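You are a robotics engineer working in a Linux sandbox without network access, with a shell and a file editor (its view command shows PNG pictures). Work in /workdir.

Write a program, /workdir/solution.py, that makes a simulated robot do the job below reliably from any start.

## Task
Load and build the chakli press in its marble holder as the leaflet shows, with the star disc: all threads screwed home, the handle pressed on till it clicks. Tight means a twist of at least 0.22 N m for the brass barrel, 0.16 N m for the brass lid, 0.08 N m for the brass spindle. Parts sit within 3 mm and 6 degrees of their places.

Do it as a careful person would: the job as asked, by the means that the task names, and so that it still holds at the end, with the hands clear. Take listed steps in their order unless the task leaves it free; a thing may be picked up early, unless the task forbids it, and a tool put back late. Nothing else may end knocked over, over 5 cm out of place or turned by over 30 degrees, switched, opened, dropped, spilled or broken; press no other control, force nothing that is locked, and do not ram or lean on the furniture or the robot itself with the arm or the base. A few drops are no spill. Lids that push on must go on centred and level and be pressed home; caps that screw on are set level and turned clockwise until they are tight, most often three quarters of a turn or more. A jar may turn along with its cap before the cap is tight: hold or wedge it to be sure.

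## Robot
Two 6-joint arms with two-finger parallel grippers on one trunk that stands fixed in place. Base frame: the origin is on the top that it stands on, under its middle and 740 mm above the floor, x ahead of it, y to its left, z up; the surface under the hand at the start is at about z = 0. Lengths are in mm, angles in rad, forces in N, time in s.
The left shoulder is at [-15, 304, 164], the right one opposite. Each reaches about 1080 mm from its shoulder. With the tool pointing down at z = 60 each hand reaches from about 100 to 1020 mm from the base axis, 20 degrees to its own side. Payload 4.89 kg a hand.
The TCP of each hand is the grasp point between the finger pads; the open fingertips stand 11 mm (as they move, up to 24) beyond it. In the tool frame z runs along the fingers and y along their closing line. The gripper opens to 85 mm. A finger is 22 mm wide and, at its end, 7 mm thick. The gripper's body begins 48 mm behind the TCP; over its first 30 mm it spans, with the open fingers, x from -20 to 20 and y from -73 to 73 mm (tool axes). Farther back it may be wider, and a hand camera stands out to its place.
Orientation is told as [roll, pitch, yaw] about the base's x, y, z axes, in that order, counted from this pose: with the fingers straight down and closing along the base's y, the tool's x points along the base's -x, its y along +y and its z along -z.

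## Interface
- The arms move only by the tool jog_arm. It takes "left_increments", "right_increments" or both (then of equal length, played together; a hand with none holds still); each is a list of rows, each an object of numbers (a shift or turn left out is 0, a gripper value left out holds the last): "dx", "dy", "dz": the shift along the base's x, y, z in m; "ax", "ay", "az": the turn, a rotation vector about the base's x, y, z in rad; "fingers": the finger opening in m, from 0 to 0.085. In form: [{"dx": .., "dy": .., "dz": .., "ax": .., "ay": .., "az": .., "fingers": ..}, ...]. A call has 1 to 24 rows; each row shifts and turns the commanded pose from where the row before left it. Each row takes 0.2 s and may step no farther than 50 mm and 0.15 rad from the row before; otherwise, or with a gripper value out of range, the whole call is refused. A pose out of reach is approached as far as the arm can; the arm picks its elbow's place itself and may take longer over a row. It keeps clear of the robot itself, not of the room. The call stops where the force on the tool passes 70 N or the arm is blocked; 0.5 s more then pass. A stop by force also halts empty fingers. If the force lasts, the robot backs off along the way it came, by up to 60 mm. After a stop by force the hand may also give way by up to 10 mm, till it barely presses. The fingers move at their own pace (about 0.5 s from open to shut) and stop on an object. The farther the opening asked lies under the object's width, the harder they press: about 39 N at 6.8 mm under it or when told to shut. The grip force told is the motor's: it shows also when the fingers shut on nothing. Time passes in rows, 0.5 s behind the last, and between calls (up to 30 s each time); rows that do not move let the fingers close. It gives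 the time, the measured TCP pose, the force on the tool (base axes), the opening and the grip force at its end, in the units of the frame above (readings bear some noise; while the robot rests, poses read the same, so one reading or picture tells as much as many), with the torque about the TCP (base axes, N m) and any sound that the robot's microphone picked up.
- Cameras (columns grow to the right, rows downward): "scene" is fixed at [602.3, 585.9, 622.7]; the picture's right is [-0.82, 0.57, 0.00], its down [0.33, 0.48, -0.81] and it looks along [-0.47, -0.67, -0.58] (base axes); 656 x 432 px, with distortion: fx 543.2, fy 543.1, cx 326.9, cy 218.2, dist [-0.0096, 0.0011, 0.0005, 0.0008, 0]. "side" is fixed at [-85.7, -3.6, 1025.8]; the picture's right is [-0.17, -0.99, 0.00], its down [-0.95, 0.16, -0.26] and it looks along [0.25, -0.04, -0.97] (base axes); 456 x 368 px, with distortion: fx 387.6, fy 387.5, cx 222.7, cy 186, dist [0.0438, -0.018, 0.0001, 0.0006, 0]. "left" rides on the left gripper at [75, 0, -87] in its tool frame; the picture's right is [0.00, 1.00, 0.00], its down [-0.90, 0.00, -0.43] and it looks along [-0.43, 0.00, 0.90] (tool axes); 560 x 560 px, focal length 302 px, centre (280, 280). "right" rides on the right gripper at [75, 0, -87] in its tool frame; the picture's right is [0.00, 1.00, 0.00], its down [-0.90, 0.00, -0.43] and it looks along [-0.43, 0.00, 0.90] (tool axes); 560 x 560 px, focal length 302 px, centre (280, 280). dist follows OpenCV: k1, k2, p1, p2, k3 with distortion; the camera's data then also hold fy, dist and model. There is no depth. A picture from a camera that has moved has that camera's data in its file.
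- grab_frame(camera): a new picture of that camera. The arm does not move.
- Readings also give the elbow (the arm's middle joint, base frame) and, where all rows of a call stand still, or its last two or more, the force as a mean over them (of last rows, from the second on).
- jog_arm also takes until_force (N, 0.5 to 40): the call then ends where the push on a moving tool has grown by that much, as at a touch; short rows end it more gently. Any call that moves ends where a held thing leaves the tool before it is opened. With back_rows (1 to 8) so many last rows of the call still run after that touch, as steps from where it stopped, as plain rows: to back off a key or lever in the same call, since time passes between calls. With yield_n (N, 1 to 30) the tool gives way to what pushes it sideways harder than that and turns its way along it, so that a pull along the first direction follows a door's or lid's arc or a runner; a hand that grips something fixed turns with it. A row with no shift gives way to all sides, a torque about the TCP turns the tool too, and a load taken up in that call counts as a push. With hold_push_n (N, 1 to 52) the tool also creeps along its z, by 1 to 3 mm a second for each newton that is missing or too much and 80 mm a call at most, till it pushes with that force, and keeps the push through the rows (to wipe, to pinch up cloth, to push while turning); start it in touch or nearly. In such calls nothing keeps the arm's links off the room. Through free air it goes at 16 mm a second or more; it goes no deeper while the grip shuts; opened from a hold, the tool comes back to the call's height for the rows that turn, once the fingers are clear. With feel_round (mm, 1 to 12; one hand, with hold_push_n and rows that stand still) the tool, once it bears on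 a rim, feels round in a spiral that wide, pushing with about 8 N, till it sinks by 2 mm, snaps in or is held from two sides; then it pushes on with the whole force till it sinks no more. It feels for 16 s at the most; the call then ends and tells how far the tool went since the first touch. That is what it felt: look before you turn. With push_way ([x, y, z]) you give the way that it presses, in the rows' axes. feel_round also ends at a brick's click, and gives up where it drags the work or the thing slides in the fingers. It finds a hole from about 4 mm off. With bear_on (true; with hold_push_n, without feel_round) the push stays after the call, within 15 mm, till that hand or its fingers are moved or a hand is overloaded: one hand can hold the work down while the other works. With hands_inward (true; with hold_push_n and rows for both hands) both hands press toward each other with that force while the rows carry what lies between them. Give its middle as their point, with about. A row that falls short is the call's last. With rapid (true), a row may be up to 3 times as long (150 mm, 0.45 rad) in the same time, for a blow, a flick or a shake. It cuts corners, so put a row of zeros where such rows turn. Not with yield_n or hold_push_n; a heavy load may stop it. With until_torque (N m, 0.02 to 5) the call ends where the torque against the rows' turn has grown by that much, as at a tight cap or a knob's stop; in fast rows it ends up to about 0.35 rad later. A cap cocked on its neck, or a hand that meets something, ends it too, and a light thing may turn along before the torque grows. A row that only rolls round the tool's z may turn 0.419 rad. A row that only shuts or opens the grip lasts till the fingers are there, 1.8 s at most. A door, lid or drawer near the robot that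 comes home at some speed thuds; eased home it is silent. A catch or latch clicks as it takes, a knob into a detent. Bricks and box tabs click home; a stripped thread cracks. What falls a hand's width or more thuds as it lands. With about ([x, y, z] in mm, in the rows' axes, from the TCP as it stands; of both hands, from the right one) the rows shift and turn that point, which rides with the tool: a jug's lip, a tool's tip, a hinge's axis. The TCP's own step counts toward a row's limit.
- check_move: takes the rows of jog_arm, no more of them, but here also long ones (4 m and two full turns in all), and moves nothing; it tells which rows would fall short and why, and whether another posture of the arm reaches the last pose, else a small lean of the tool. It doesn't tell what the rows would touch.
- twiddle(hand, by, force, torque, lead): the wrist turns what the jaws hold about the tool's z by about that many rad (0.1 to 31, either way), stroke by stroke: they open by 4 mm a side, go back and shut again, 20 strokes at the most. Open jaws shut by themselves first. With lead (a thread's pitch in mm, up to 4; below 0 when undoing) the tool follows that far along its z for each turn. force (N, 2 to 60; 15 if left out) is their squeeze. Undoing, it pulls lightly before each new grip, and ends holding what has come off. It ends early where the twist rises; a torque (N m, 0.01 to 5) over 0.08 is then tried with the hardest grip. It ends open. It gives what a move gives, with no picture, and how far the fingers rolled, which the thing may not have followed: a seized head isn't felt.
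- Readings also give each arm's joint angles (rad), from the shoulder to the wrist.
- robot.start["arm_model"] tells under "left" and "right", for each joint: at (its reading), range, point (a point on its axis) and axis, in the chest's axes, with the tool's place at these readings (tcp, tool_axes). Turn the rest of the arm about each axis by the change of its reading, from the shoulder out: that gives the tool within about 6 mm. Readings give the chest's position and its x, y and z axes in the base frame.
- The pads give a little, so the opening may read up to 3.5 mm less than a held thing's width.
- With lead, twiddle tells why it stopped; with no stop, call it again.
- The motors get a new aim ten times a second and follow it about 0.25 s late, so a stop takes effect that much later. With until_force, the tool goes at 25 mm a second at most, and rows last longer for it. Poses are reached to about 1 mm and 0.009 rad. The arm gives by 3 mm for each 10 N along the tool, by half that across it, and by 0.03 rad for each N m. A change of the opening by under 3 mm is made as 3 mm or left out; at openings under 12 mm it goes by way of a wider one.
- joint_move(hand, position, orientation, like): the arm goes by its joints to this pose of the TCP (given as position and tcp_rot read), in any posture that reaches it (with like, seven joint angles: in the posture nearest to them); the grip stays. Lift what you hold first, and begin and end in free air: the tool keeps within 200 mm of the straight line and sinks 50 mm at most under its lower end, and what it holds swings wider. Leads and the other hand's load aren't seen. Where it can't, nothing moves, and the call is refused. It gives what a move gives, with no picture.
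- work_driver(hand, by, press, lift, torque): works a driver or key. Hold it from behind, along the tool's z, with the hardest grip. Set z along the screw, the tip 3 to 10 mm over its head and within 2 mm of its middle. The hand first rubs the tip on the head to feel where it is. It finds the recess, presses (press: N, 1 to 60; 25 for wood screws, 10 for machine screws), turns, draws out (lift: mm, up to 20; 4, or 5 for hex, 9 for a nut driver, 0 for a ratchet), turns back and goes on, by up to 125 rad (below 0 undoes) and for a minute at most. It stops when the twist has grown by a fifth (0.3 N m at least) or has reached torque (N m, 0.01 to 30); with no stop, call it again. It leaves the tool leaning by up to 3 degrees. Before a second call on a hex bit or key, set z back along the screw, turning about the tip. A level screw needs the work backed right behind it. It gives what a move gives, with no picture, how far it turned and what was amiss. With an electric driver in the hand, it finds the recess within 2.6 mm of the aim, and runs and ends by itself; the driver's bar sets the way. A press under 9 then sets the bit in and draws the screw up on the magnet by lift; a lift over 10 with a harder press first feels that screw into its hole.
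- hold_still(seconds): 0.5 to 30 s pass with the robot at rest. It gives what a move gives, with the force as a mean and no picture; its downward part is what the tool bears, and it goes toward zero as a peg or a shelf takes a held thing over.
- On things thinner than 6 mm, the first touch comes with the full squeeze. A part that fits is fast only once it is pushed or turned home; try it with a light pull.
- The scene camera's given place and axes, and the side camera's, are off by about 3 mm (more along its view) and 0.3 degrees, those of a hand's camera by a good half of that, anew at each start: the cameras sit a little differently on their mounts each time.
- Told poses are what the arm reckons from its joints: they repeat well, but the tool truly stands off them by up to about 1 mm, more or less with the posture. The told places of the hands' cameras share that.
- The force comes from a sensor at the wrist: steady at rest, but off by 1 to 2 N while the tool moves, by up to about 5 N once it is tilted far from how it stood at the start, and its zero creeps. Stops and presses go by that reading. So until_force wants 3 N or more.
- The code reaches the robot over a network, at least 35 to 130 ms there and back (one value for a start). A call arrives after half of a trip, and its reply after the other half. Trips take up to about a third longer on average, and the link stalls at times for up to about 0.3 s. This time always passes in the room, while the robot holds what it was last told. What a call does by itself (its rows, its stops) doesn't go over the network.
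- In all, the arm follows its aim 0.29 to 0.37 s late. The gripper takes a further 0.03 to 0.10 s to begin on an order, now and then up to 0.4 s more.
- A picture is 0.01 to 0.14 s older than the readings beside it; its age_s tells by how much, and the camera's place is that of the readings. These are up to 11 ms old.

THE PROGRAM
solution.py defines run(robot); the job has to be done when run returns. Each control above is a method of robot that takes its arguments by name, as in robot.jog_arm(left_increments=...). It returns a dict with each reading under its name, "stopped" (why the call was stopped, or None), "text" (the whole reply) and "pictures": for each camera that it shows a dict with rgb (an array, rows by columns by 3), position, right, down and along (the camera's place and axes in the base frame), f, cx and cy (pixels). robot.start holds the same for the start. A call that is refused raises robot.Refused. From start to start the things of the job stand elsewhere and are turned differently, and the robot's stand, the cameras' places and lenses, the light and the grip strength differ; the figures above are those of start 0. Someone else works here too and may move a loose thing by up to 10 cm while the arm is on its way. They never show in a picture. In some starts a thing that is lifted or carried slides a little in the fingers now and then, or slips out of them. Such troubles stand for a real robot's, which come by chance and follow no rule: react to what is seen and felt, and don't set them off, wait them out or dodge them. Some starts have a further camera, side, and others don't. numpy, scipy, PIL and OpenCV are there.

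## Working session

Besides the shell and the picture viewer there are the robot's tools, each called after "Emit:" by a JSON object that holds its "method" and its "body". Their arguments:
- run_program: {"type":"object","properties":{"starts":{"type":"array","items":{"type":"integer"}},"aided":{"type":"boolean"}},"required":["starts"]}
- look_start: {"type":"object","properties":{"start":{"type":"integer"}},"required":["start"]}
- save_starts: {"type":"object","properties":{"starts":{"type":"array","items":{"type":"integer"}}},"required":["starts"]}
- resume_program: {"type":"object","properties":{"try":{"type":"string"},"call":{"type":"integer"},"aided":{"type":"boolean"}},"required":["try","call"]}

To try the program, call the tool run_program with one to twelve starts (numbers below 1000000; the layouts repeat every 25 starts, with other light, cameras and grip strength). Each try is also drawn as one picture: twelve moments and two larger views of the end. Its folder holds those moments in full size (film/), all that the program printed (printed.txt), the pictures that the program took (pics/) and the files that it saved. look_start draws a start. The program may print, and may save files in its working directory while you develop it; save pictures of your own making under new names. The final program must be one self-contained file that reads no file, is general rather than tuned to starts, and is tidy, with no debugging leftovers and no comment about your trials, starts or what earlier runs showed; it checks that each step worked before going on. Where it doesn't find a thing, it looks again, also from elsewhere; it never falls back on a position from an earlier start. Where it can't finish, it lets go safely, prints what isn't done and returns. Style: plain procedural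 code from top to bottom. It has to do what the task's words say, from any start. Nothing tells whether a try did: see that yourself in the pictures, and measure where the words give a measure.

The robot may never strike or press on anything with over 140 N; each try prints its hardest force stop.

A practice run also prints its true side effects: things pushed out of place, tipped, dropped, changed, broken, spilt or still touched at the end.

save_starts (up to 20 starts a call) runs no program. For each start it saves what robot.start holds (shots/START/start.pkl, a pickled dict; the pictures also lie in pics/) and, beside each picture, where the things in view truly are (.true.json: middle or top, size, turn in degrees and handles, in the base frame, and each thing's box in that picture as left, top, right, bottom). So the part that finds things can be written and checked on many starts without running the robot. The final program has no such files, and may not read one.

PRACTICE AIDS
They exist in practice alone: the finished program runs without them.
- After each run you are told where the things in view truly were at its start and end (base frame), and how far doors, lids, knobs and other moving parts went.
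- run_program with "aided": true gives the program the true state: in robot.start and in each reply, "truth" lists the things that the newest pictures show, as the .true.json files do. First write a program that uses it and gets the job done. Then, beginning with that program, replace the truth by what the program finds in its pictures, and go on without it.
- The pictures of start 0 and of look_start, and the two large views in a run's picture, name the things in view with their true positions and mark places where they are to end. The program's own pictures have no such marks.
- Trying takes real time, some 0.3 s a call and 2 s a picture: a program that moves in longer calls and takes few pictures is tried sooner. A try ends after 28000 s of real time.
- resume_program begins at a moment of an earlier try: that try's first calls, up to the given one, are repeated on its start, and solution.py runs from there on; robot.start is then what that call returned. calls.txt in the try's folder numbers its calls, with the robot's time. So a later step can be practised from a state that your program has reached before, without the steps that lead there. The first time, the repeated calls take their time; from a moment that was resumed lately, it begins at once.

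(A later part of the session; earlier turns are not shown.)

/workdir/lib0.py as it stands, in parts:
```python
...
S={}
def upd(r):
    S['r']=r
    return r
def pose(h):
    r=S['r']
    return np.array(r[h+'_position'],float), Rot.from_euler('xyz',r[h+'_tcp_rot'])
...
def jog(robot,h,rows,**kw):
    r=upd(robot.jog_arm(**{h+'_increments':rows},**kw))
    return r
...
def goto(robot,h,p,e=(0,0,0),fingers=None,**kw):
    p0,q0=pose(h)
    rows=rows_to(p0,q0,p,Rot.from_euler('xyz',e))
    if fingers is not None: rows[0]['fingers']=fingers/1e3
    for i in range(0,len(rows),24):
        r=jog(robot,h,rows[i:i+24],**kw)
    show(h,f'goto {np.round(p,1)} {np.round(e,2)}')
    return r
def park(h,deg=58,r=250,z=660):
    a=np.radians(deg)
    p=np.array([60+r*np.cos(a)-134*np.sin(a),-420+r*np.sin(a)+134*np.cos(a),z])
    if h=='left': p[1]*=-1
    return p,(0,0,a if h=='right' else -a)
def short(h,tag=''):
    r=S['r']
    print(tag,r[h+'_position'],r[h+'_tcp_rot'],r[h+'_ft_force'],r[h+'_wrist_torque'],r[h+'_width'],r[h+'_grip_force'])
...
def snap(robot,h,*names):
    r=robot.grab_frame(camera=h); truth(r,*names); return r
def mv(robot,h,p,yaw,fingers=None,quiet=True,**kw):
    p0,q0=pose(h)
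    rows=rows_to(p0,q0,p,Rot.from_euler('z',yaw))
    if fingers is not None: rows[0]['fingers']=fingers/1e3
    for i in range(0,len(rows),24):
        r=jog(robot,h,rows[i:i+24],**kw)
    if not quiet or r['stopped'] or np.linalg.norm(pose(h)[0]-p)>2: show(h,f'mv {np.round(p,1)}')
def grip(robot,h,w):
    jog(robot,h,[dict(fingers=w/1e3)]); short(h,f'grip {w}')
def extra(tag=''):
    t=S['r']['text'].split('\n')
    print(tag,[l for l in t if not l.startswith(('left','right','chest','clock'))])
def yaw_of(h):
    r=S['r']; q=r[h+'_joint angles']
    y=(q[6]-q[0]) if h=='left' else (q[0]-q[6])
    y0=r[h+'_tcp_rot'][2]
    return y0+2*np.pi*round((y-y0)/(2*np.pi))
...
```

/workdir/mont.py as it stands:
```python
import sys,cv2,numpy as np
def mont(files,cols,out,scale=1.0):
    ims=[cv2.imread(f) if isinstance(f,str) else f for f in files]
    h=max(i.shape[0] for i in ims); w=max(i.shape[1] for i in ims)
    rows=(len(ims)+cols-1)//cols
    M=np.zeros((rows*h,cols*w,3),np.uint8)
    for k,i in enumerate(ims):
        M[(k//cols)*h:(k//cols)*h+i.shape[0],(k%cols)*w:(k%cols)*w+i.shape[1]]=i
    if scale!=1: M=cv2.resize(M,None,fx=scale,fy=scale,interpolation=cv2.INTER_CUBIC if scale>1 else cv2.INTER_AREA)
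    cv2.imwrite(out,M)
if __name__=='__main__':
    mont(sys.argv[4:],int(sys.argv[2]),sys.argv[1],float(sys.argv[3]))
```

Emit:
{"method": "resume_program", "body": {"try": "013_start0", "call": 260, "aided": true}}

```text
start 0: the program ran to its end; ended at 412 s after 32 calls; force stops 0; side effects: press handle is still touched; picture: runs/014_start0/film.png
truly, at the start (base frame, mm): marble holder middle [182.0, 2.0, 11.0], turned -83.0 degrees; brass ring middle [239.0, 269.0, 13.0], turned -90.0 degrees; star disc middle [130.0, 227.0, 15.0], turned -90.0 degrees; chilled dough log middle [248.0, -195.0, 32.0], turned -92.0 degrees; brass piston middle [171.0, -192.0, 16.0], turned -92.0 degrees; brass barrel middle [239.0, 182.0, 47.0], turned -90.0 degrees; brass lid middle [164.0, -282.0, 16.0], turned -92.0 degrees; brass spindle middle [244.0, -288.0, 45.0], turned -92.0 degrees; wooden handle middle [91.0, -237.0, 13.0], turned -92.0 degrees; press leaflet middle [483.0, -21.0, 133.0], turned -96.0 degrees; spindle tray middle [171.0, -240.0, 13.0], turned -92.0 degrees
truly, at the end (base frame, mm): marble holder middle [182.0, 2.0, 11.0], turned -83.0 degrees; brass ring middle [183.0, 2.0, 23.0], turned -84.0 degrees; brass barrel middle [183.0, 2.0, 61.0], turned -102.0 degrees; brass lid middle [183.0, 2.0, 106.0], turned 90.0 degrees; brass spindle middle [183.0, 2.0, 145.0], turned 92.0 degrees; wooden handle middle [183.0, 3.0, 184.0], turned -83.0 degrees; ribbon disc middle [105.0, 172.0, 15.0], turned -90.0 degrees; disc tray middle [177.0, 227.0, 7.0], turned -90.0 degrees; spindle tray middle [171.0, -240.0, 13.0], turned -92.0 degrees; press leaflet middle [483.0, -21.0, 133.0], turned -96.0 degrees; sev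 disc middle [105.0, 282.0, 15.0], turned -90.0 degrees
   TRUE wooden handle [91.0, -237.0, 13.0] -92.0 0 [4.0, 22.0]
mv [  91 -237   32] left t 385.7 p [91.1, -238.1, 31.5] r [-0.001, -0.003, -1.604] F [-1.0, 0.0, 1.2] T [-0.02, -0.13, 0.0] w 40.5 g 0.2 stop None
   TRUE wooden handle [91.0, -237.0, 13.0] -92.0 0 [4.0, 22.0]
grip 0 [91.3, -237.8, 32.2] [-0.005, -0.003, -1.604] [-1.4, 0.2, 0.6] [-0.1, -0.1, 0.01] 22.0 39.0
   TRUE wooden handle [91.0, -235.0, 110.0] -93.0 1 [101.0, 120.0]
   TRUE wooden handle [183.0, 4.0, 221.0] -83.0 0 [211.0, 230.0]
mv [182.6   2.2 220. ] left t 392.2 p [182.9, 2.0, 219.9] r [-0.002, 0.002, -1.447] F [-0.3, -0.3, 0.1] T [0.02, -0.04, 0.03] w 22.0 g 38.8 stop None
   TRUE wooden handle [183.0, 3.0, 201.0] -83.0 0 [191.0, 210.0]
touch [183.0, 1.3, 203.7] [-0.002, 0.0, -1.447] [0.1, -1.2, 1.7] [0.04, 0.06, 0.01] 22.0 38.7
 ["stopped in row 20 (left hand): the force on the tool changed by as much as was asked; the commanded pose now lies on the row's line, as far along as the tool got"]
   TRUE wooden handle [183.0, 3.0, 185.0] -83.0 0 [175.0, 194.0]
push [183.0, 1.2, 203.7] [-0.003, 0.0, -1.447] [-0.1, -0.8, 3.2] [0.07, 0.07, 0.01] 22.0 38.5
 []
push [183.3, 1.4, 203.6] [-0.003, -0.002, -1.447] [-1.7, -2.0, 5.5] [0.06, 0.09, 0.0] 22.0 38.8
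 []
push [182.9, 1.4, 203.6] [-0.002, -0.002, -1.447] [0.6, -2.2, 8.1] [0.14, 0.06, 0.02] 22.0 38.5
 []
   TRUE wooden handle [183.0, 3.0, 184.0] -83.0 0 [175.0, 193.0]
push [183.1, 1.1, 203.5] [-0.002, 0.0, -1.447] [-0.8, 0.3, 10.5] [0.1, 0.04, 0.02] 22.0 38.8
 []
push [183.1, 1.4, 203.5] [0.0, -0.004, -1.447] [-0.9, -1.6, 12.6] [0.0, -0.02, 0.02] 22.0 38.6
 []
push [183.1, 1.5, 203.5] [0.0, -0.004, -1.447] [-0.7, -1.4, 12.5] [-0.01, 0.01, 0.02] 22.0 39.0
 []
   TRUE wooden handle [183.0, 3.0, 184.0] -83.0 0 [175.0, 193.0]
push [183.3, 0.9, 203.4] [0.0, -0.002, -1.447] [-1.4, 0.4, 15.4] [0.1, -0.01, 0.02] 22.0 39.2
 []
push [183.1, 1.2, 202.2] [0.002, -0.004, -1.447] [-0.1, -0.6, 15.9] [0.08, -0.04, 0.03] 22.0 39.5
 []
push [183.1, 1.5, 201.4] [0.0, -0.004, -1.447] [-0.7, -2.5, 16.0] [0.1, 0.0, 0.02] 22.0 38.6
 []
   TRUE wooden handle [183.0, 3.0, 184.0] -83.0 0 [175.0, 193.0]
push [183.0, 1.3, 200.8] [0.002, -0.004, -1.447] [0.1, -0.6, 16.1] [0.08, -0.07, 0.03] 22.0 38.5
 []
push [183.3, 1.5, 198.9] [0.0, -0.004, -1.447] [-0.3, -1.7, 15.8] [0.0, 0.06, 0.02] 22.0 38.5
 []
push [183.0, 1.3, 198.3] [0.002, -0.004, -1.447] [0.5, -0.1, 16.5] [0.02, 0.02, 0.02] 22.0 39.2
 []
   TRUE wooden handle [183.0, 3.0, 184.0] -83.0 0 [175.0, 193.0]
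```

```bash
cd /workdir; d=$(ls -d runs/* | tail -1); head -8 $d/printed.txt | cut -c1-150; tail -1 $d/calls.txt; python3 mont.py v/a.png 4 0.85 $(ls runs/013_start0/pics/*left.png | tail -13 | sed -n '2p;4p;6p;13p') $(ls $d/pics/*left.png | tail -10 | sed -n '2p;4p;5p;10p')
```

```text
   TRUE wooden handle [91.0, -237.0, 13.0] -92.0 0 [4.0, 22.0]
mv [  91 -237   32] left t 385.7 p [91.1, -238.1, 31.5] r [-0.001, -0.003, -1.604] F [-1.0, 0.0, 1.2] T [-0.02, -0.13, 0.0] w 40.5 g 0.2 stop None
   TRUE wooden handle [91.0, -237.0, 13.0] -92.0 0 [4.0, 22.0]
grip 0 [91.3, -237.8, 32.2] [-0.005, -0.003, -1.604] [-1.4, 0.2, 0.6] [-0.1, -0.1, 0.01] 22.0 39.0
   TRUE wooden handle [91.0, -235.0, 110.0] -93.0 1 [101.0, 120.0]
   TRUE wooden handle [183.0, 4.0, 221.0] -83.0 0 [211.0, 230.0]
mv [182.6   2.2 220. ] left t 392.2 p [182.9, 2.0, 219.9] r [-0.002, 0.002, -1.447] F [-0.3, -0.3, 0.1] T [0.02, -0.04, 0.03] w 22.0 g 38.8 stop None
   TRUE wooden handle [183.0, 3.0, 201.0] -83.0 0 [191.0, 210.0]
292 412.3 s grab_frame
```

View /workdir/v/a.png

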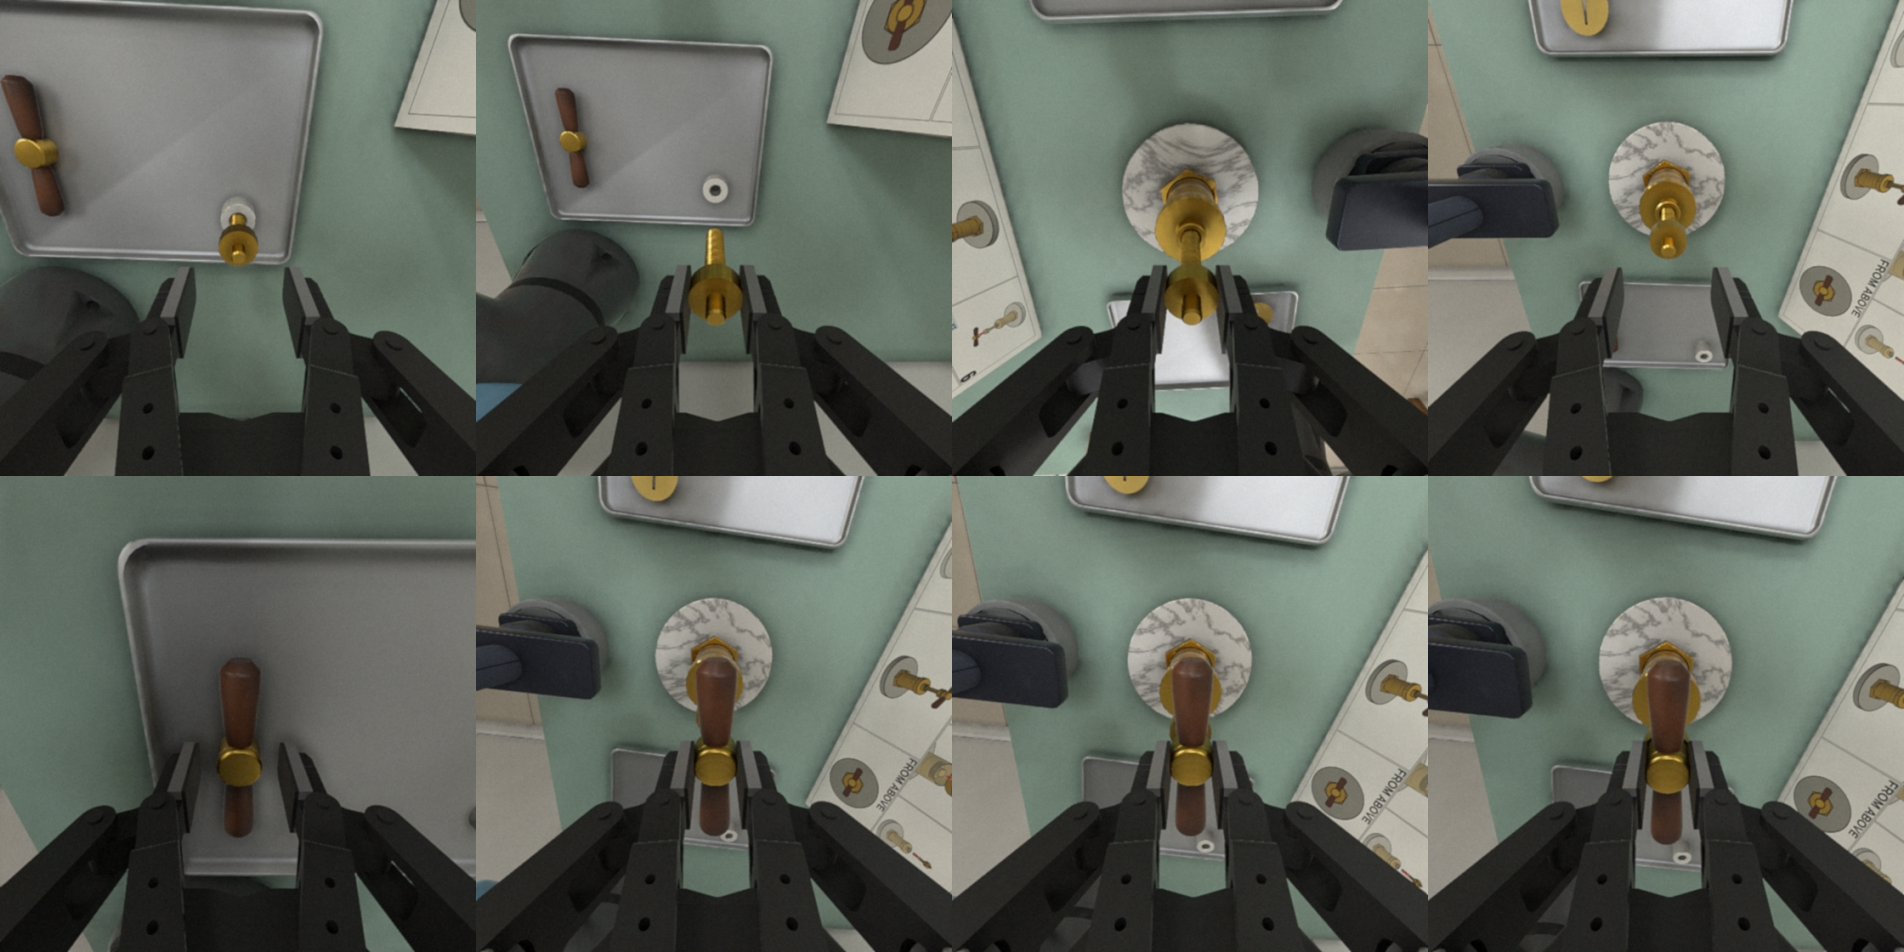

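```bash
cd /workdir; cat > body.py <<'E'
def run(robot):
    upd(robot.hold_still(seconds=0.5))
    h='left'; Y=-1.571+np.radians(7)
    grip(robot,h,40); extra()
    mv(robot,h,[182.8,2.2,235],Y)
    snap(robot,h,'handle')
    grip(robot,h,0)
    jog(robot,h,[dict(dz=-0.001)]*24,until_force=5); short(h,'touch'); extra()
    for i in range(10):
        jog(robot,h,[dict(dz=-0.0015),{},{}]); short(h,'push'); extra()
        if i%3==2: snap(robot,h,'handle')
        if any('sound' in k or 'heard' in k for k in S['r']): print(S['r'].keys())
    mv(robot,h,[182.8,2.2,260],Y,fingers=85)
    snap(robot,h,'handle','piston','spindle')
E
cat lib0.py body.py > solution.py
```

```text
(no output)
```

Emit:
{"method": "resume_program", "body": {"try": "014_start0", "call": 292, "aided": true}}

```text
start 0: the program ran to its end; ended at 434 s after 21 calls; force stops 0; side effects: none; picture: runs/015_start0/film.png
truly, at the start (base frame, mm): marble holder middle [182.0, 2.0, 11.0], turned -83.0 degrees; brass ring middle [239.0, 269.0, 13.0], turned -90.0 degrees; star disc middle [130.0, 227.0, 15.0], turned -90.0 degrees; chilled dough log middle [248.0, -195.0, 32.0], turned -92.0 degrees; brass piston middle [171.0, -192.0, 16.0], turned -92.0 degrees; brass barrel middle [239.0, 182.0, 47.0], turned -90.0 degrees; brass lid middle [164.0, -282.0, 16.0], turned -92.0 degrees; brass spindle middle [244.0, -288.0, 45.0], turned -92.0 degrees; wooden handle middle [91.0, -237.0, 13.0], turned -92.0 degrees; press leaflet middle [483.0, -21.0, 133.0], turned -96.0 degrees; spindle tray middle [171.0, -240.0, 13.0], turned -92.0 degrees
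truly, at the end (base frame, mm): marble holder middle [182.0, 2.0, 11.0], turned -83.0 degrees; brass ring middle [183.0, 2.0, 23.0], turned -83.0 degrees; brass barrel middle [183.0, 2.0, 61.0], turned -101.0 degrees; brass lid middle [183.0, 2.0, 106.0], turned 90.0 degrees; brass spindle middle [183.0, 2.0, 145.0], turned 92.0 degrees; wooden handle middle [183.0, 2.0, 183.0], turned -83.0 degrees; ribbon disc middle [105.0, 172.0, 15.0], turned -90.0 degrees; disc tray middle [177.0, 227.0, 7.0], turned -90.0 degrees; press leaflet middle [483.0, -21.0, 133.0], turned -96.0 degrees; spindle tray middle [171.0, -240.0, 13.0], turned -92.0 degrees; sev disc middle [105.0, 282.0, 15.0], turned -90.0 degrees
-1.455] F [0.5, -0.2, 0.0] T [0.01, 0.05, -0.01] w 40.0 g 0.0 stop None
   TRUE wooden handle [183.0, 3.0, 185.0] -83.0 0 [176.0, 194.0]
grip 0 [183.3, 2.9, 228.0] [-0.005, 0.004, -1.455] [0.7, -0.6, 0.1] [0.08, 0.08, -0.02] 0.0 31.2
touch [183.4, 2.6, 217.3] [-0.005, 0.004, -1.455] [-0.7, -0.1, 1.3] [0.02, -0.1, 0.0] 0.0 31.4
 ["stopped in row 15 (left hand): the force on the tool changed by as much as was asked; the commanded pose now lies on the row's line, as far along as the tool got"]
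push [183.4, 2.5, 217.2] [-0.005, 0.002, -1.455] [-0.8, -0.1, 3.2] [0.05, -0.1, 0.0] 0.0 28.9
 []
push [183.5, 2.3, 217.1] [-0.005, 0.002, -1.455] [-1.0, 0.7, 8.1] [0.07, -0.06, 0.0] 0.0 29.0
 []
push [183.3, 2.3, 217.0] [-0.004, 0.0, -1.455] [0.0, -0.1, 10.2] [0.07, -0.09, 0.0] 0.0 28.8
 []
   TRUE wooden handle [183.0, 2.0, 184.0] -83.0 0 [175.0, 193.0]
push [183.8, 1.8, 217.0] [-0.004, 0.002, -1.455] [-1.4, 1.6, 15.8] [0.11, -0.04, 0.0] 0.0 29.1
 []
push [183.7, 1.7, 217.0] [-0.002, 0.0, -1.455] [-0.5, 1.6, 17.8] [0.07, -0.05, -0.01] 0.0 29.0
 []
push [183.8, 1.6, 216.8] [-0.002, 0.0, -1.455] [-1.2, 2.5, 22.4] [0.11, -0.08, 0.0] 0.0 29.0
 []
   TRUE wooden handle [183.0, 2.0, 184.0] -83.0 0 [175.0, 193.0]
push [183.8, 2.1, 215.9] [-0.004, -0.002, -1.455] [-2.7, 1.3, 23.0] [0.14, 0.04, -0.01] 0.0 28.9
 ['heard: snap']
dict_keys(['stopped', 'text', 'clock', 'left_position', 'left_tcp_rot', 'left_ft_force', 'left_mean force', 'left_wrist_torque', 'left_width', 'left_grip_force', 'left_joint angles', 'left_elbow', 'right_position', 'right_tcp_rot', 'right_ft_force', 'right_mean force', 'right_wrist_torque', 'right_width', 'right_grip_force', 'right_joint angles', 'right_elbow', "left joints allow a turn about the tool's z of", 'chest position', 'chest axes', 'heard', 'truth', 'pictures'])
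push [183.7, 1.9, 215.8] [-0.002, 0.0, -1.455] [-1.7, 3.3, 27.8] [0.18, 0.0, 0.01] 0.0 29.3
 []
push [183.7, 1.7, 215.8] [-0.002, 0.0, -1.455] [-1.5, 3.8, 30.4] [0.23, 0.03, 0.01] 0.0 28.9
 []
   TRUE wooden handle [183.0, 2.0, 183.0] -83.0 0 [174.0, 192.0]
push [183.8, 1.7, 215.8] [-0.002, 0.0, -1.455] [-2.4, 4.5, 35.0] [0.22, 0.05, 0.02] 0.0 28.8
 []
mv [182.8   2.2 260. ] left t 434.4 p [182.0, 3.0, 246.0] r [-0.003, 0.002, -1.449] F [0.5, -0.2, 0.0] T [0.01, 0.06, -0.01] w 85.1 g 0.0 stop None
   TRUE brass spindle [183.0, 2.0, 145.0] 92.0 0 [104.0, 186.0]
   TRUE wooden handle [183.0, 2.0, 183.0] -83.0 0 [174.0, 192.0]
   TRUE spindle tray [171.0, -240.0, 13.0] -92.0 0 [0.0, 26.0]
```

```bash
cd /workdir; python3 - <<'E'
import cv2,numpy as np,glob,mont
def crop(f,x,y,s=140,k=3.4):
    i=cv2.imread(f)[y-s//2:y+s//2,x-s//2:x+s//2]
    return cv2.resize(i,None,fx=k,fy=k,interpolation=cv2.INTER_NEAREST)
d='runs/003_start0/pics/'
L=sorted(glob.glob('runs/011_start0/pics/*left.png'))[-10:]
M=sorted(glob.glob('runs/013_start0/pics/*left.png'))[-13:]
N=sorted(glob.glob('runs/014_start0/pics/*left.png'))[-10:]
ims=[crop(d+'019_left.png',405,380),crop(d+'028_right.png',215,250),crop(d+'028_right.png',200,385),crop(L[4],280,325),crop(L[4],272,445),crop(M[3],282,325),crop(N[1],282,300),crop(L[0],282,310)]
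mont.mont(ims,4,'v/a.png')
E
grep -h -o '"f": [0-9.]*\|"dist[^]]*]' shots/*/pics/000_{left,right}.json | sort | uniq -c
```

```text
     50 "f": 302.0
```

View /workdir/v/a.png

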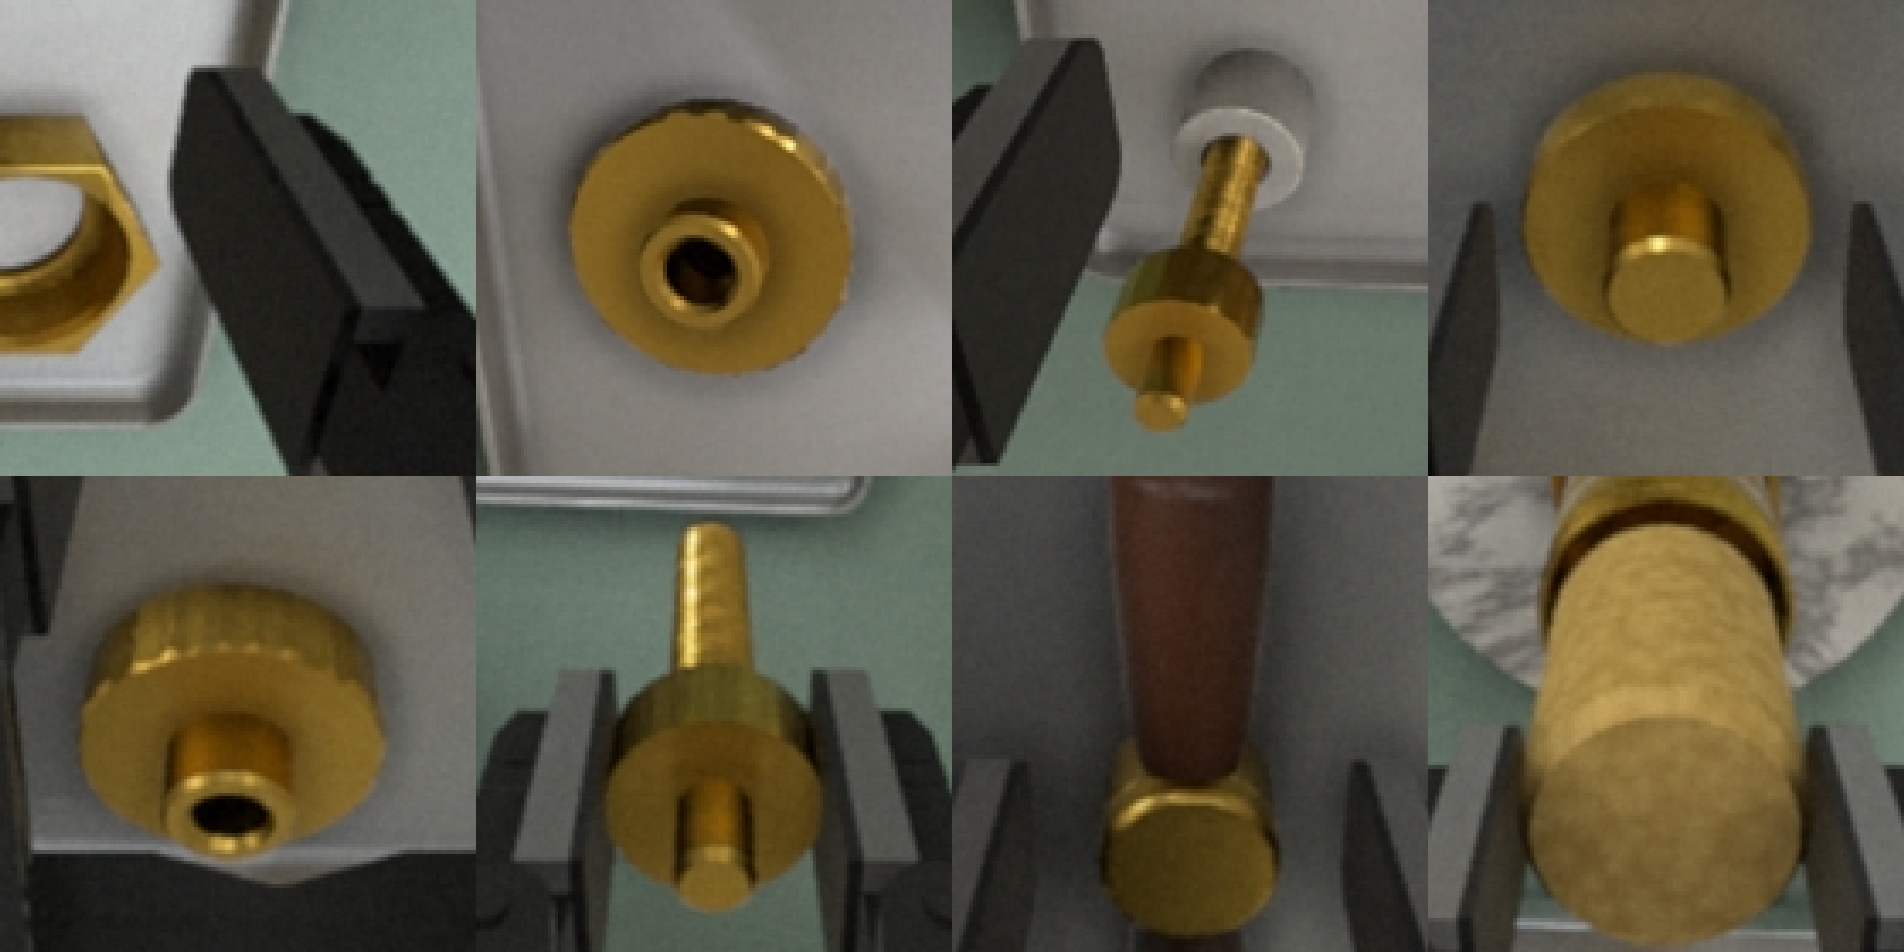

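```bash
cd /workdir; cat > body.py <<'E'
V=[]
def view(robot,h,tag):
    r=robot.grab_frame(camera=h); s=S['r']
    V.append(dict(tag=tag,hand=h,pic=r['pictures'][h],pos=s[h+'_position'],rot=s[h+'_tcp_rot'],width=s[h+'_width'],truth=r.get('truth')))
def over(robot,h,c,z,yaw,back=75,side=0):
    p=[c[0]+back*np.cos(yaw)-side*np.sin(yaw),c[1]+back*np.sin(yaw)+side*np.cos(yaw),z]
    p0,q0=pose(h); y0=yaw_of(h)
    d=np.array(p)-p0; n=int(max(1,np.linalg.norm(d)/45+1,abs(yaw-y0)/0.14+1))
    w=(Rot.from_euler('z',y0)*q0.inv()).as_rotvec()
    rows=[dict(dx=d[0]/n/1e3,dy=d[1]/n/1e3,dz=d[2]/n/1e3,az=(yaw-y0)/n) for _ in range(n)]+[{}]
    rows[0].update(ax=w[0],ay=w[1])
    for i in range(0,len(rows),24): jog(robot,h,rows[i:i+24])
def run(robot):
    upd(robot.start)
    T={t['name'].split()[-1]:np.array(t['centre']) for t in robot.start['truth']}
    p,_=pose('left')
    mv(robot,'left',[p[0],p[1],400],0)
    mv(robot,'left',[300,200,560],0)
    goto(robot,'left',*park('left'))
    view(robot,'left','park')
    mv(robot,'right',[280,-280,380],0)
    for h,s,names in (('right',1,('ring','disc','barrel')),('left',-1,('log','piston','lid','spindle','handle'))):
        over(robot,h,[175,0],240,s*1.571); view(robot,h,'survey0')
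        H=T['holder']
        over(robot,h,H,135,s*1.571); view(robot,h,'cal')
        over(robot,h,H,135,s*2.7,back=40,side=0); view(robot,h,'cal')
        over(robot,h,H,135,s*4.0,back=10,side=30); view(robot,h,'cal')
        over(robot,h,H,135,s*0.0,back=20,side=-30); view(robot,h,'cal')
        over(robot,h,H,135,-s*1.5,back=60,side=0); view(robot,h,'cal')
        over(robot,h,H,70,s*1.571,back=10); view(robot,h,'cal')
        over(robot,h,H,200,s*1.571,back=10)
        over(robot,h,[160,s*205],240,s*1.571,back=50); view(robot,h,'survey')
        for n in names:
            over(robot,h,T[n],135,s*1.571,back=0); view(robot,h,'hover '+n)
        over(robot,h,[170,s*100],250,s*1.571,back=0)
        if h=='right':
            mv(robot,h,[300,-280,480],1.0)
            mv(robot,'left',[260,150,450],-1.0)
            goto(robot,'right',*park('right'))
    pickle.dump(V,open('views.pkl','wb'))
E
cat lib0.py body.py > solution.py
```

```text
(no output)
```

Emit:
{"method": "run_program", "body": {"starts": [3,6,10,21], "aided": true}}

```text
start 3: the program ran to its end; ended at 96 s after 62 calls; force stops 0; side effects: none; picture: runs/016_start3/film.png
truly, at the start (base frame, mm): marble holder middle [139.0, 5.0, 11.0], turned -84.0 degrees; brass ring middle [172.0, 270.0, 13.0], turned -91.0 degrees; star disc middle [62.0, 230.0, 15.0], turned -91.0 degrees; chilled dough log middle [214.0, -189.0, 32.0], turned -96.0 degrees; brass piston middle [137.0, -181.0, 16.0], turned -96.0 degrees; brass barrel middle [170.0, 183.0, 47.0], turned -91.0 degrees; brass lid middle [124.0, -270.0, 16.0], turned -96.0 degrees; brass spindle middle [203.0, -282.0, 45.0], turned -96.0 degrees; wooden handle middle [54.0, -220.0, 13.0], turned -96.0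 degrees; press leaflet middle [393.0, 0.0, 133.0], turned -93.0 degrees; spindle tray middle [134.0, -229.0, 13.0], turned -96.0 degrees
truly, at the end (base frame, mm): marble holder middle [139.0, 5.0, 11.0], turned -84.0 degrees; brass ring middle [172.0, 270.0, 13.0], turned -91.0 degrees; star disc middle [62.0, 230.0, 15.0], turned -91.0 degrees; chilled dough log middle [214.0, -189.0, 32.0], turned -96.0 degrees; brass piston middle [137.0, -181.0, 16.0], turned -96.0 degrees; brass barrel middle [170.0, 183.0, 47.0], turned -91.0 degrees; brass lid middle [124.0, -270.0, 16.0], turned -96.0 degrees; brass spindle middle [203.0, -282.0, 45.0], turned -96.0 degrees; wooden handle middle [54.0, -220.0, 13.0], turned -96.0 degrees; spindle tray middle [134.0, -229.0, 13.0], turned -96.0 degrees; press leaflet middle [393.0, 0.0, 133.0], turned -93.0 degrees; ribbon disc middle [36.0, 176.0, 15.0], turned -91.0 degrees; disc tray middle [109.0, 229.0, 7.0], turned -91.0 degrees
goto [ 78.8 137.  660. ] [ 0.    0.   -1.01] left t 6.6 p [80.0, 137.0, 660.0] r [0.004, 0.0, -1.011] F [0.4, 0.2, 0.3] T [-0.03, 0.07, 0.0] w 85.2 g 0.0 stop None
goto [  78.8 -137.   660. ] [0.   0.   1.01] right t 54.4 p [78.0, -137.2, 659.7] r [0.002, 0.0, 1.007] F [0.3, 0.0, -0.3] T [0.02, 0.04, -0.01] w 85.2 g 0.0 stop None

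start 6: the program ran to its end; ended at 93 s after 62 calls; force stops 0; side effects: none; picture: runs/016_start6/film.png
truly, at the start (base frame, mm): marble holder middle [146.0, 22.0, 11.0], turned -73.0 degrees; brass ring middle [169.0, 289.0, 13.0], turned -88.0 degrees; star disc middle [62.0, 243.0, 15.0], turned -88.0 degrees; chilled dough log middle [177.0, -167.0, 32.0], turned -80.0 degrees; brass piston middle [102.0, -181.0, 16.0], turned -80.0 degrees; brass barrel middle [172.0, 202.0, 47.0], turned -88.0 degrees; brass lid middle [114.0, -270.0, 16.0], turned -80.0 degrees; brass spindle middle [194.0, -259.0, 45.0], turned -80.0 degrees; wooden handle middle [33.0, -241.0, 13.0], turned -80.0 degrees; press leaflet middle [437.0, -6.0, 133.0], turned -99.0 degrees; spindle tray middle [112.0, -227.0, 13.0], turned -80.0 degrees
truly, at the end (base frame, mm): marble holder middle [146.0, 22.0, 11.0], turned -73.0 degrees; brass ring middle [169.0, 289.0, 13.0], turned -88.0 degrees; star disc middle [62.0, 243.0, 15.0], turned -88.0 degrees; chilled dough log middle [177.0, -167.0, 32.0], turned -80.0 degrees; brass piston middle [102.0, -181.0, 16.0], turned -80.0 degrees; brass barrel middle [172.0, 202.0, 47.0], turned -88.0 degrees; brass lid middle [114.0, -270.0, 16.0], turned -80.0 degrees; brass spindle middle [194.0, -259.0, 45.0], turned -80.0 degrees; wooden handle middle [33.0, -241.0, 13.0], turned -80.0 degrees; spindle tray middle [112.0, -227.0, 13.0], turned -80.0 degrees; press leaflet middle [437.0, -6.0, 133.0], turned -99.0 degrees; ribbon disc middle [39.0, 188.0, 15.0], turned -88.0 degrees; disc tray middle [109.0, 245.0, 7.0], turned -88.0 degrees
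goto [ 78.8 137.  660. ] [ 0.    0.   -1.01] left t 6.2 p [79.3, 137.9, 659.8] r [0.008, 0.002, -1.016] F [-0.1, 0.1, 0.8] T [0.01, 0.0, 0.01] w 85.2 g 0.1 stop None
goto [  78.8 -137.   660. ] [0.   0.   1.01] right t 52.9 p [78.6, -136.8, 660.3] r [-0.003, -0.002, 1.014] F [0.8, -0.2, -0.4] T [0.01, 0.08, 0.03] w 85.2 g 0.0 stop None

start 10: the program ran to its end; ended at 94 s after 62 calls; force stops 0; side effects: none; picture: runs/016_start10/film.png
truly, at the start (base frame, mm): marble holder middle [182.0, 9.0, 11.0], turned -70.0 degrees; brass ring middle [229.0, 273.0, 13.0], turned -86.0 degrees; star disc middle [123.0, 224.0, 15.0], turned -86.0 degrees; chilled dough log middle [264.0, -173.0, 32.0], turned -90.0 degrees; brass piston middle [187.0, -173.0, 16.0], turned -90.0 degrees; brass barrel middle [235.0, 186.0, 47.0], turned -86.0 degrees; brass lid middle [184.0, -263.0, 16.0], turned -90.0 degrees; brass spindle middle [264.0, -266.0, 45.0], turned -90.0 degrees; wooden handle middle [109.0, -222.0, 13.0], turned -90.0 degrees; press leaflet middle [458.0, 7.0, 133.0], turned -87.0 degrees; spindle tray middle [189.0, -221.0, 13.0], turned -90.0 degrees
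truly, at the end (base frame, mm): marble holder middle [182.0, 9.0, 11.0], turned -70.0 degrees; brass ring middle [229.0, 273.0, 13.0], turned -86.0 degrees; star disc middle [123.0, 224.0, 15.0], turned -86.0 degrees; chilled dough log middle [264.0, -173.0, 32.0], turned -90.0 degrees; brass piston middle [187.0, -173.0, 16.0], turned -90.0 degrees; brass barrel middle [235.0, 186.0, 47.0], turned -86.0 degrees; brass lid middle [184.0, -263.0, 16.0], turned -90.0 degrees; brass spindle middle [264.0, -266.0, 45.0], turned -90.0 degrees; wooden handle middle [109.0, -222.0, 13.0], turned -90.0 degrees; spindle tray middle [189.0, -221.0, 13.0], turned -90.0 degrees; press leaflet middle [458.0, 7.0, 133.0], turned -87.0 degrees; ribbon disc middle [102.0, 168.0, 15.0], turned -86.0 degrees; disc tray middle [170.0, 227.0, 7.0], turned -86.0 degrees
goto [ 78.8 137.  660. ] [ 0.    0.   -1.01] left t 6.3 p [79.7, 137.2, 660.3] r [0.009, 0.004, -1.012] F [0.6, 0.1, -0.3] T [0.01, 0.1, 0.01] w 85.1 g 0.1 stop None
goto [  78.8 -137.   660. ] [0.   0.   1.01] right t 54.1 p [79.3, -137.5, 660.1] r [-0.005, -0.001, 1.007] F [0.3, -0.1, 0.2] T [0.0, 0.04, 0.0] w 85.1 g 0.1 stop None

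start 21: the program ran to its end; ended at 91 s after 62 calls; force stops 0; side effects: none; picture: runs/016_start21/film.png
truly, at the start (base frame, mm): marble holder middle [151.0, -4.0, 11.0], turned -112.0 degrees; brass ring middle [186.0, 275.0, 13.0], turned -87.0 degrees; star disc middle [80.0, 226.0, 15.0], turned -87.0 degrees; chilled dough log middle [218.0, -202.0, 32.0], turned -103.0 degrees; brass piston middle [143.0, -185.0, 16.0], turned -103.0 degrees; brass barrel middle [192.0, 188.0, 47.0], turned -87.0 degrees; brass lid middle [120.0, -272.0, 16.0], turned -103.0 degrees; brass spindle middle [197.0, -293.0, 45.0], turned -103.0 degrees; wooden handle middle [56.0, -214.0, 13.0], turned -103.0 degrees; press leaflet middle [420.0, 27.0, 133.0], turned -88.0 degrees; spindle tray middle [134.0, -232.0, 13.0], turned -103.0 degrees
truly, at the end (base frame, mm): marble holder middle [151.0, -4.0, 11.0], turned -112.0 degrees; brass ring middle [186.0, 275.0, 13.0], turned -87.0 degrees; star disc middle [80.0, 226.0, 15.0], turned -87.0 degrees; chilled dough log middle [218.0, -202.0, 32.0], turned -103.0 degrees; brass piston middle [143.0, -185.0, 16.0], turned -103.0 degrees; brass barrel middle [192.0, 188.0, 47.0], turned -87.0 degrees; brass lid middle [120.0, -272.0, 16.0], turned -103.0 degrees; brass spindle middle [197.0, -293.0, 45.0], turned -103.0 degrees; wooden handle middle [56.0, -214.0, 13.0], turned -103.0 degrees; spindle tray middle [134.0, -232.0, 13.0], turned -103.0 degrees; press leaflet middle [420.0, 27.0, 133.0], turned -88.0 degrees; ribbon disc middle [59.0, 170.0, 15.0], turned -87.0 degrees; disc tray middle [127.0, 229.0, 7.0], turned -87.0 degrees
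goto [ 78.8 137.  660. ] [ 0.    0.   -1.01] left t 6.0 p [79.6, 137.7, 660.0] r [0.012, 0.005, -1.014] F [-0.1, 0.8, 0.2] T [-0.1, -0.01, 0.01] w 85.2 g 0.0 stop None
goto [  78.8 -137.   660. ] [0.   0.   1.01] right t 52.3 p [78.8, -137.6, 660.1] r [-0.002, 0.002, 1.019] F [-0.1, -0.3, 0.3] T [0.07, 0.0, 0.0] w 85.2 g 0.0 stop None
```

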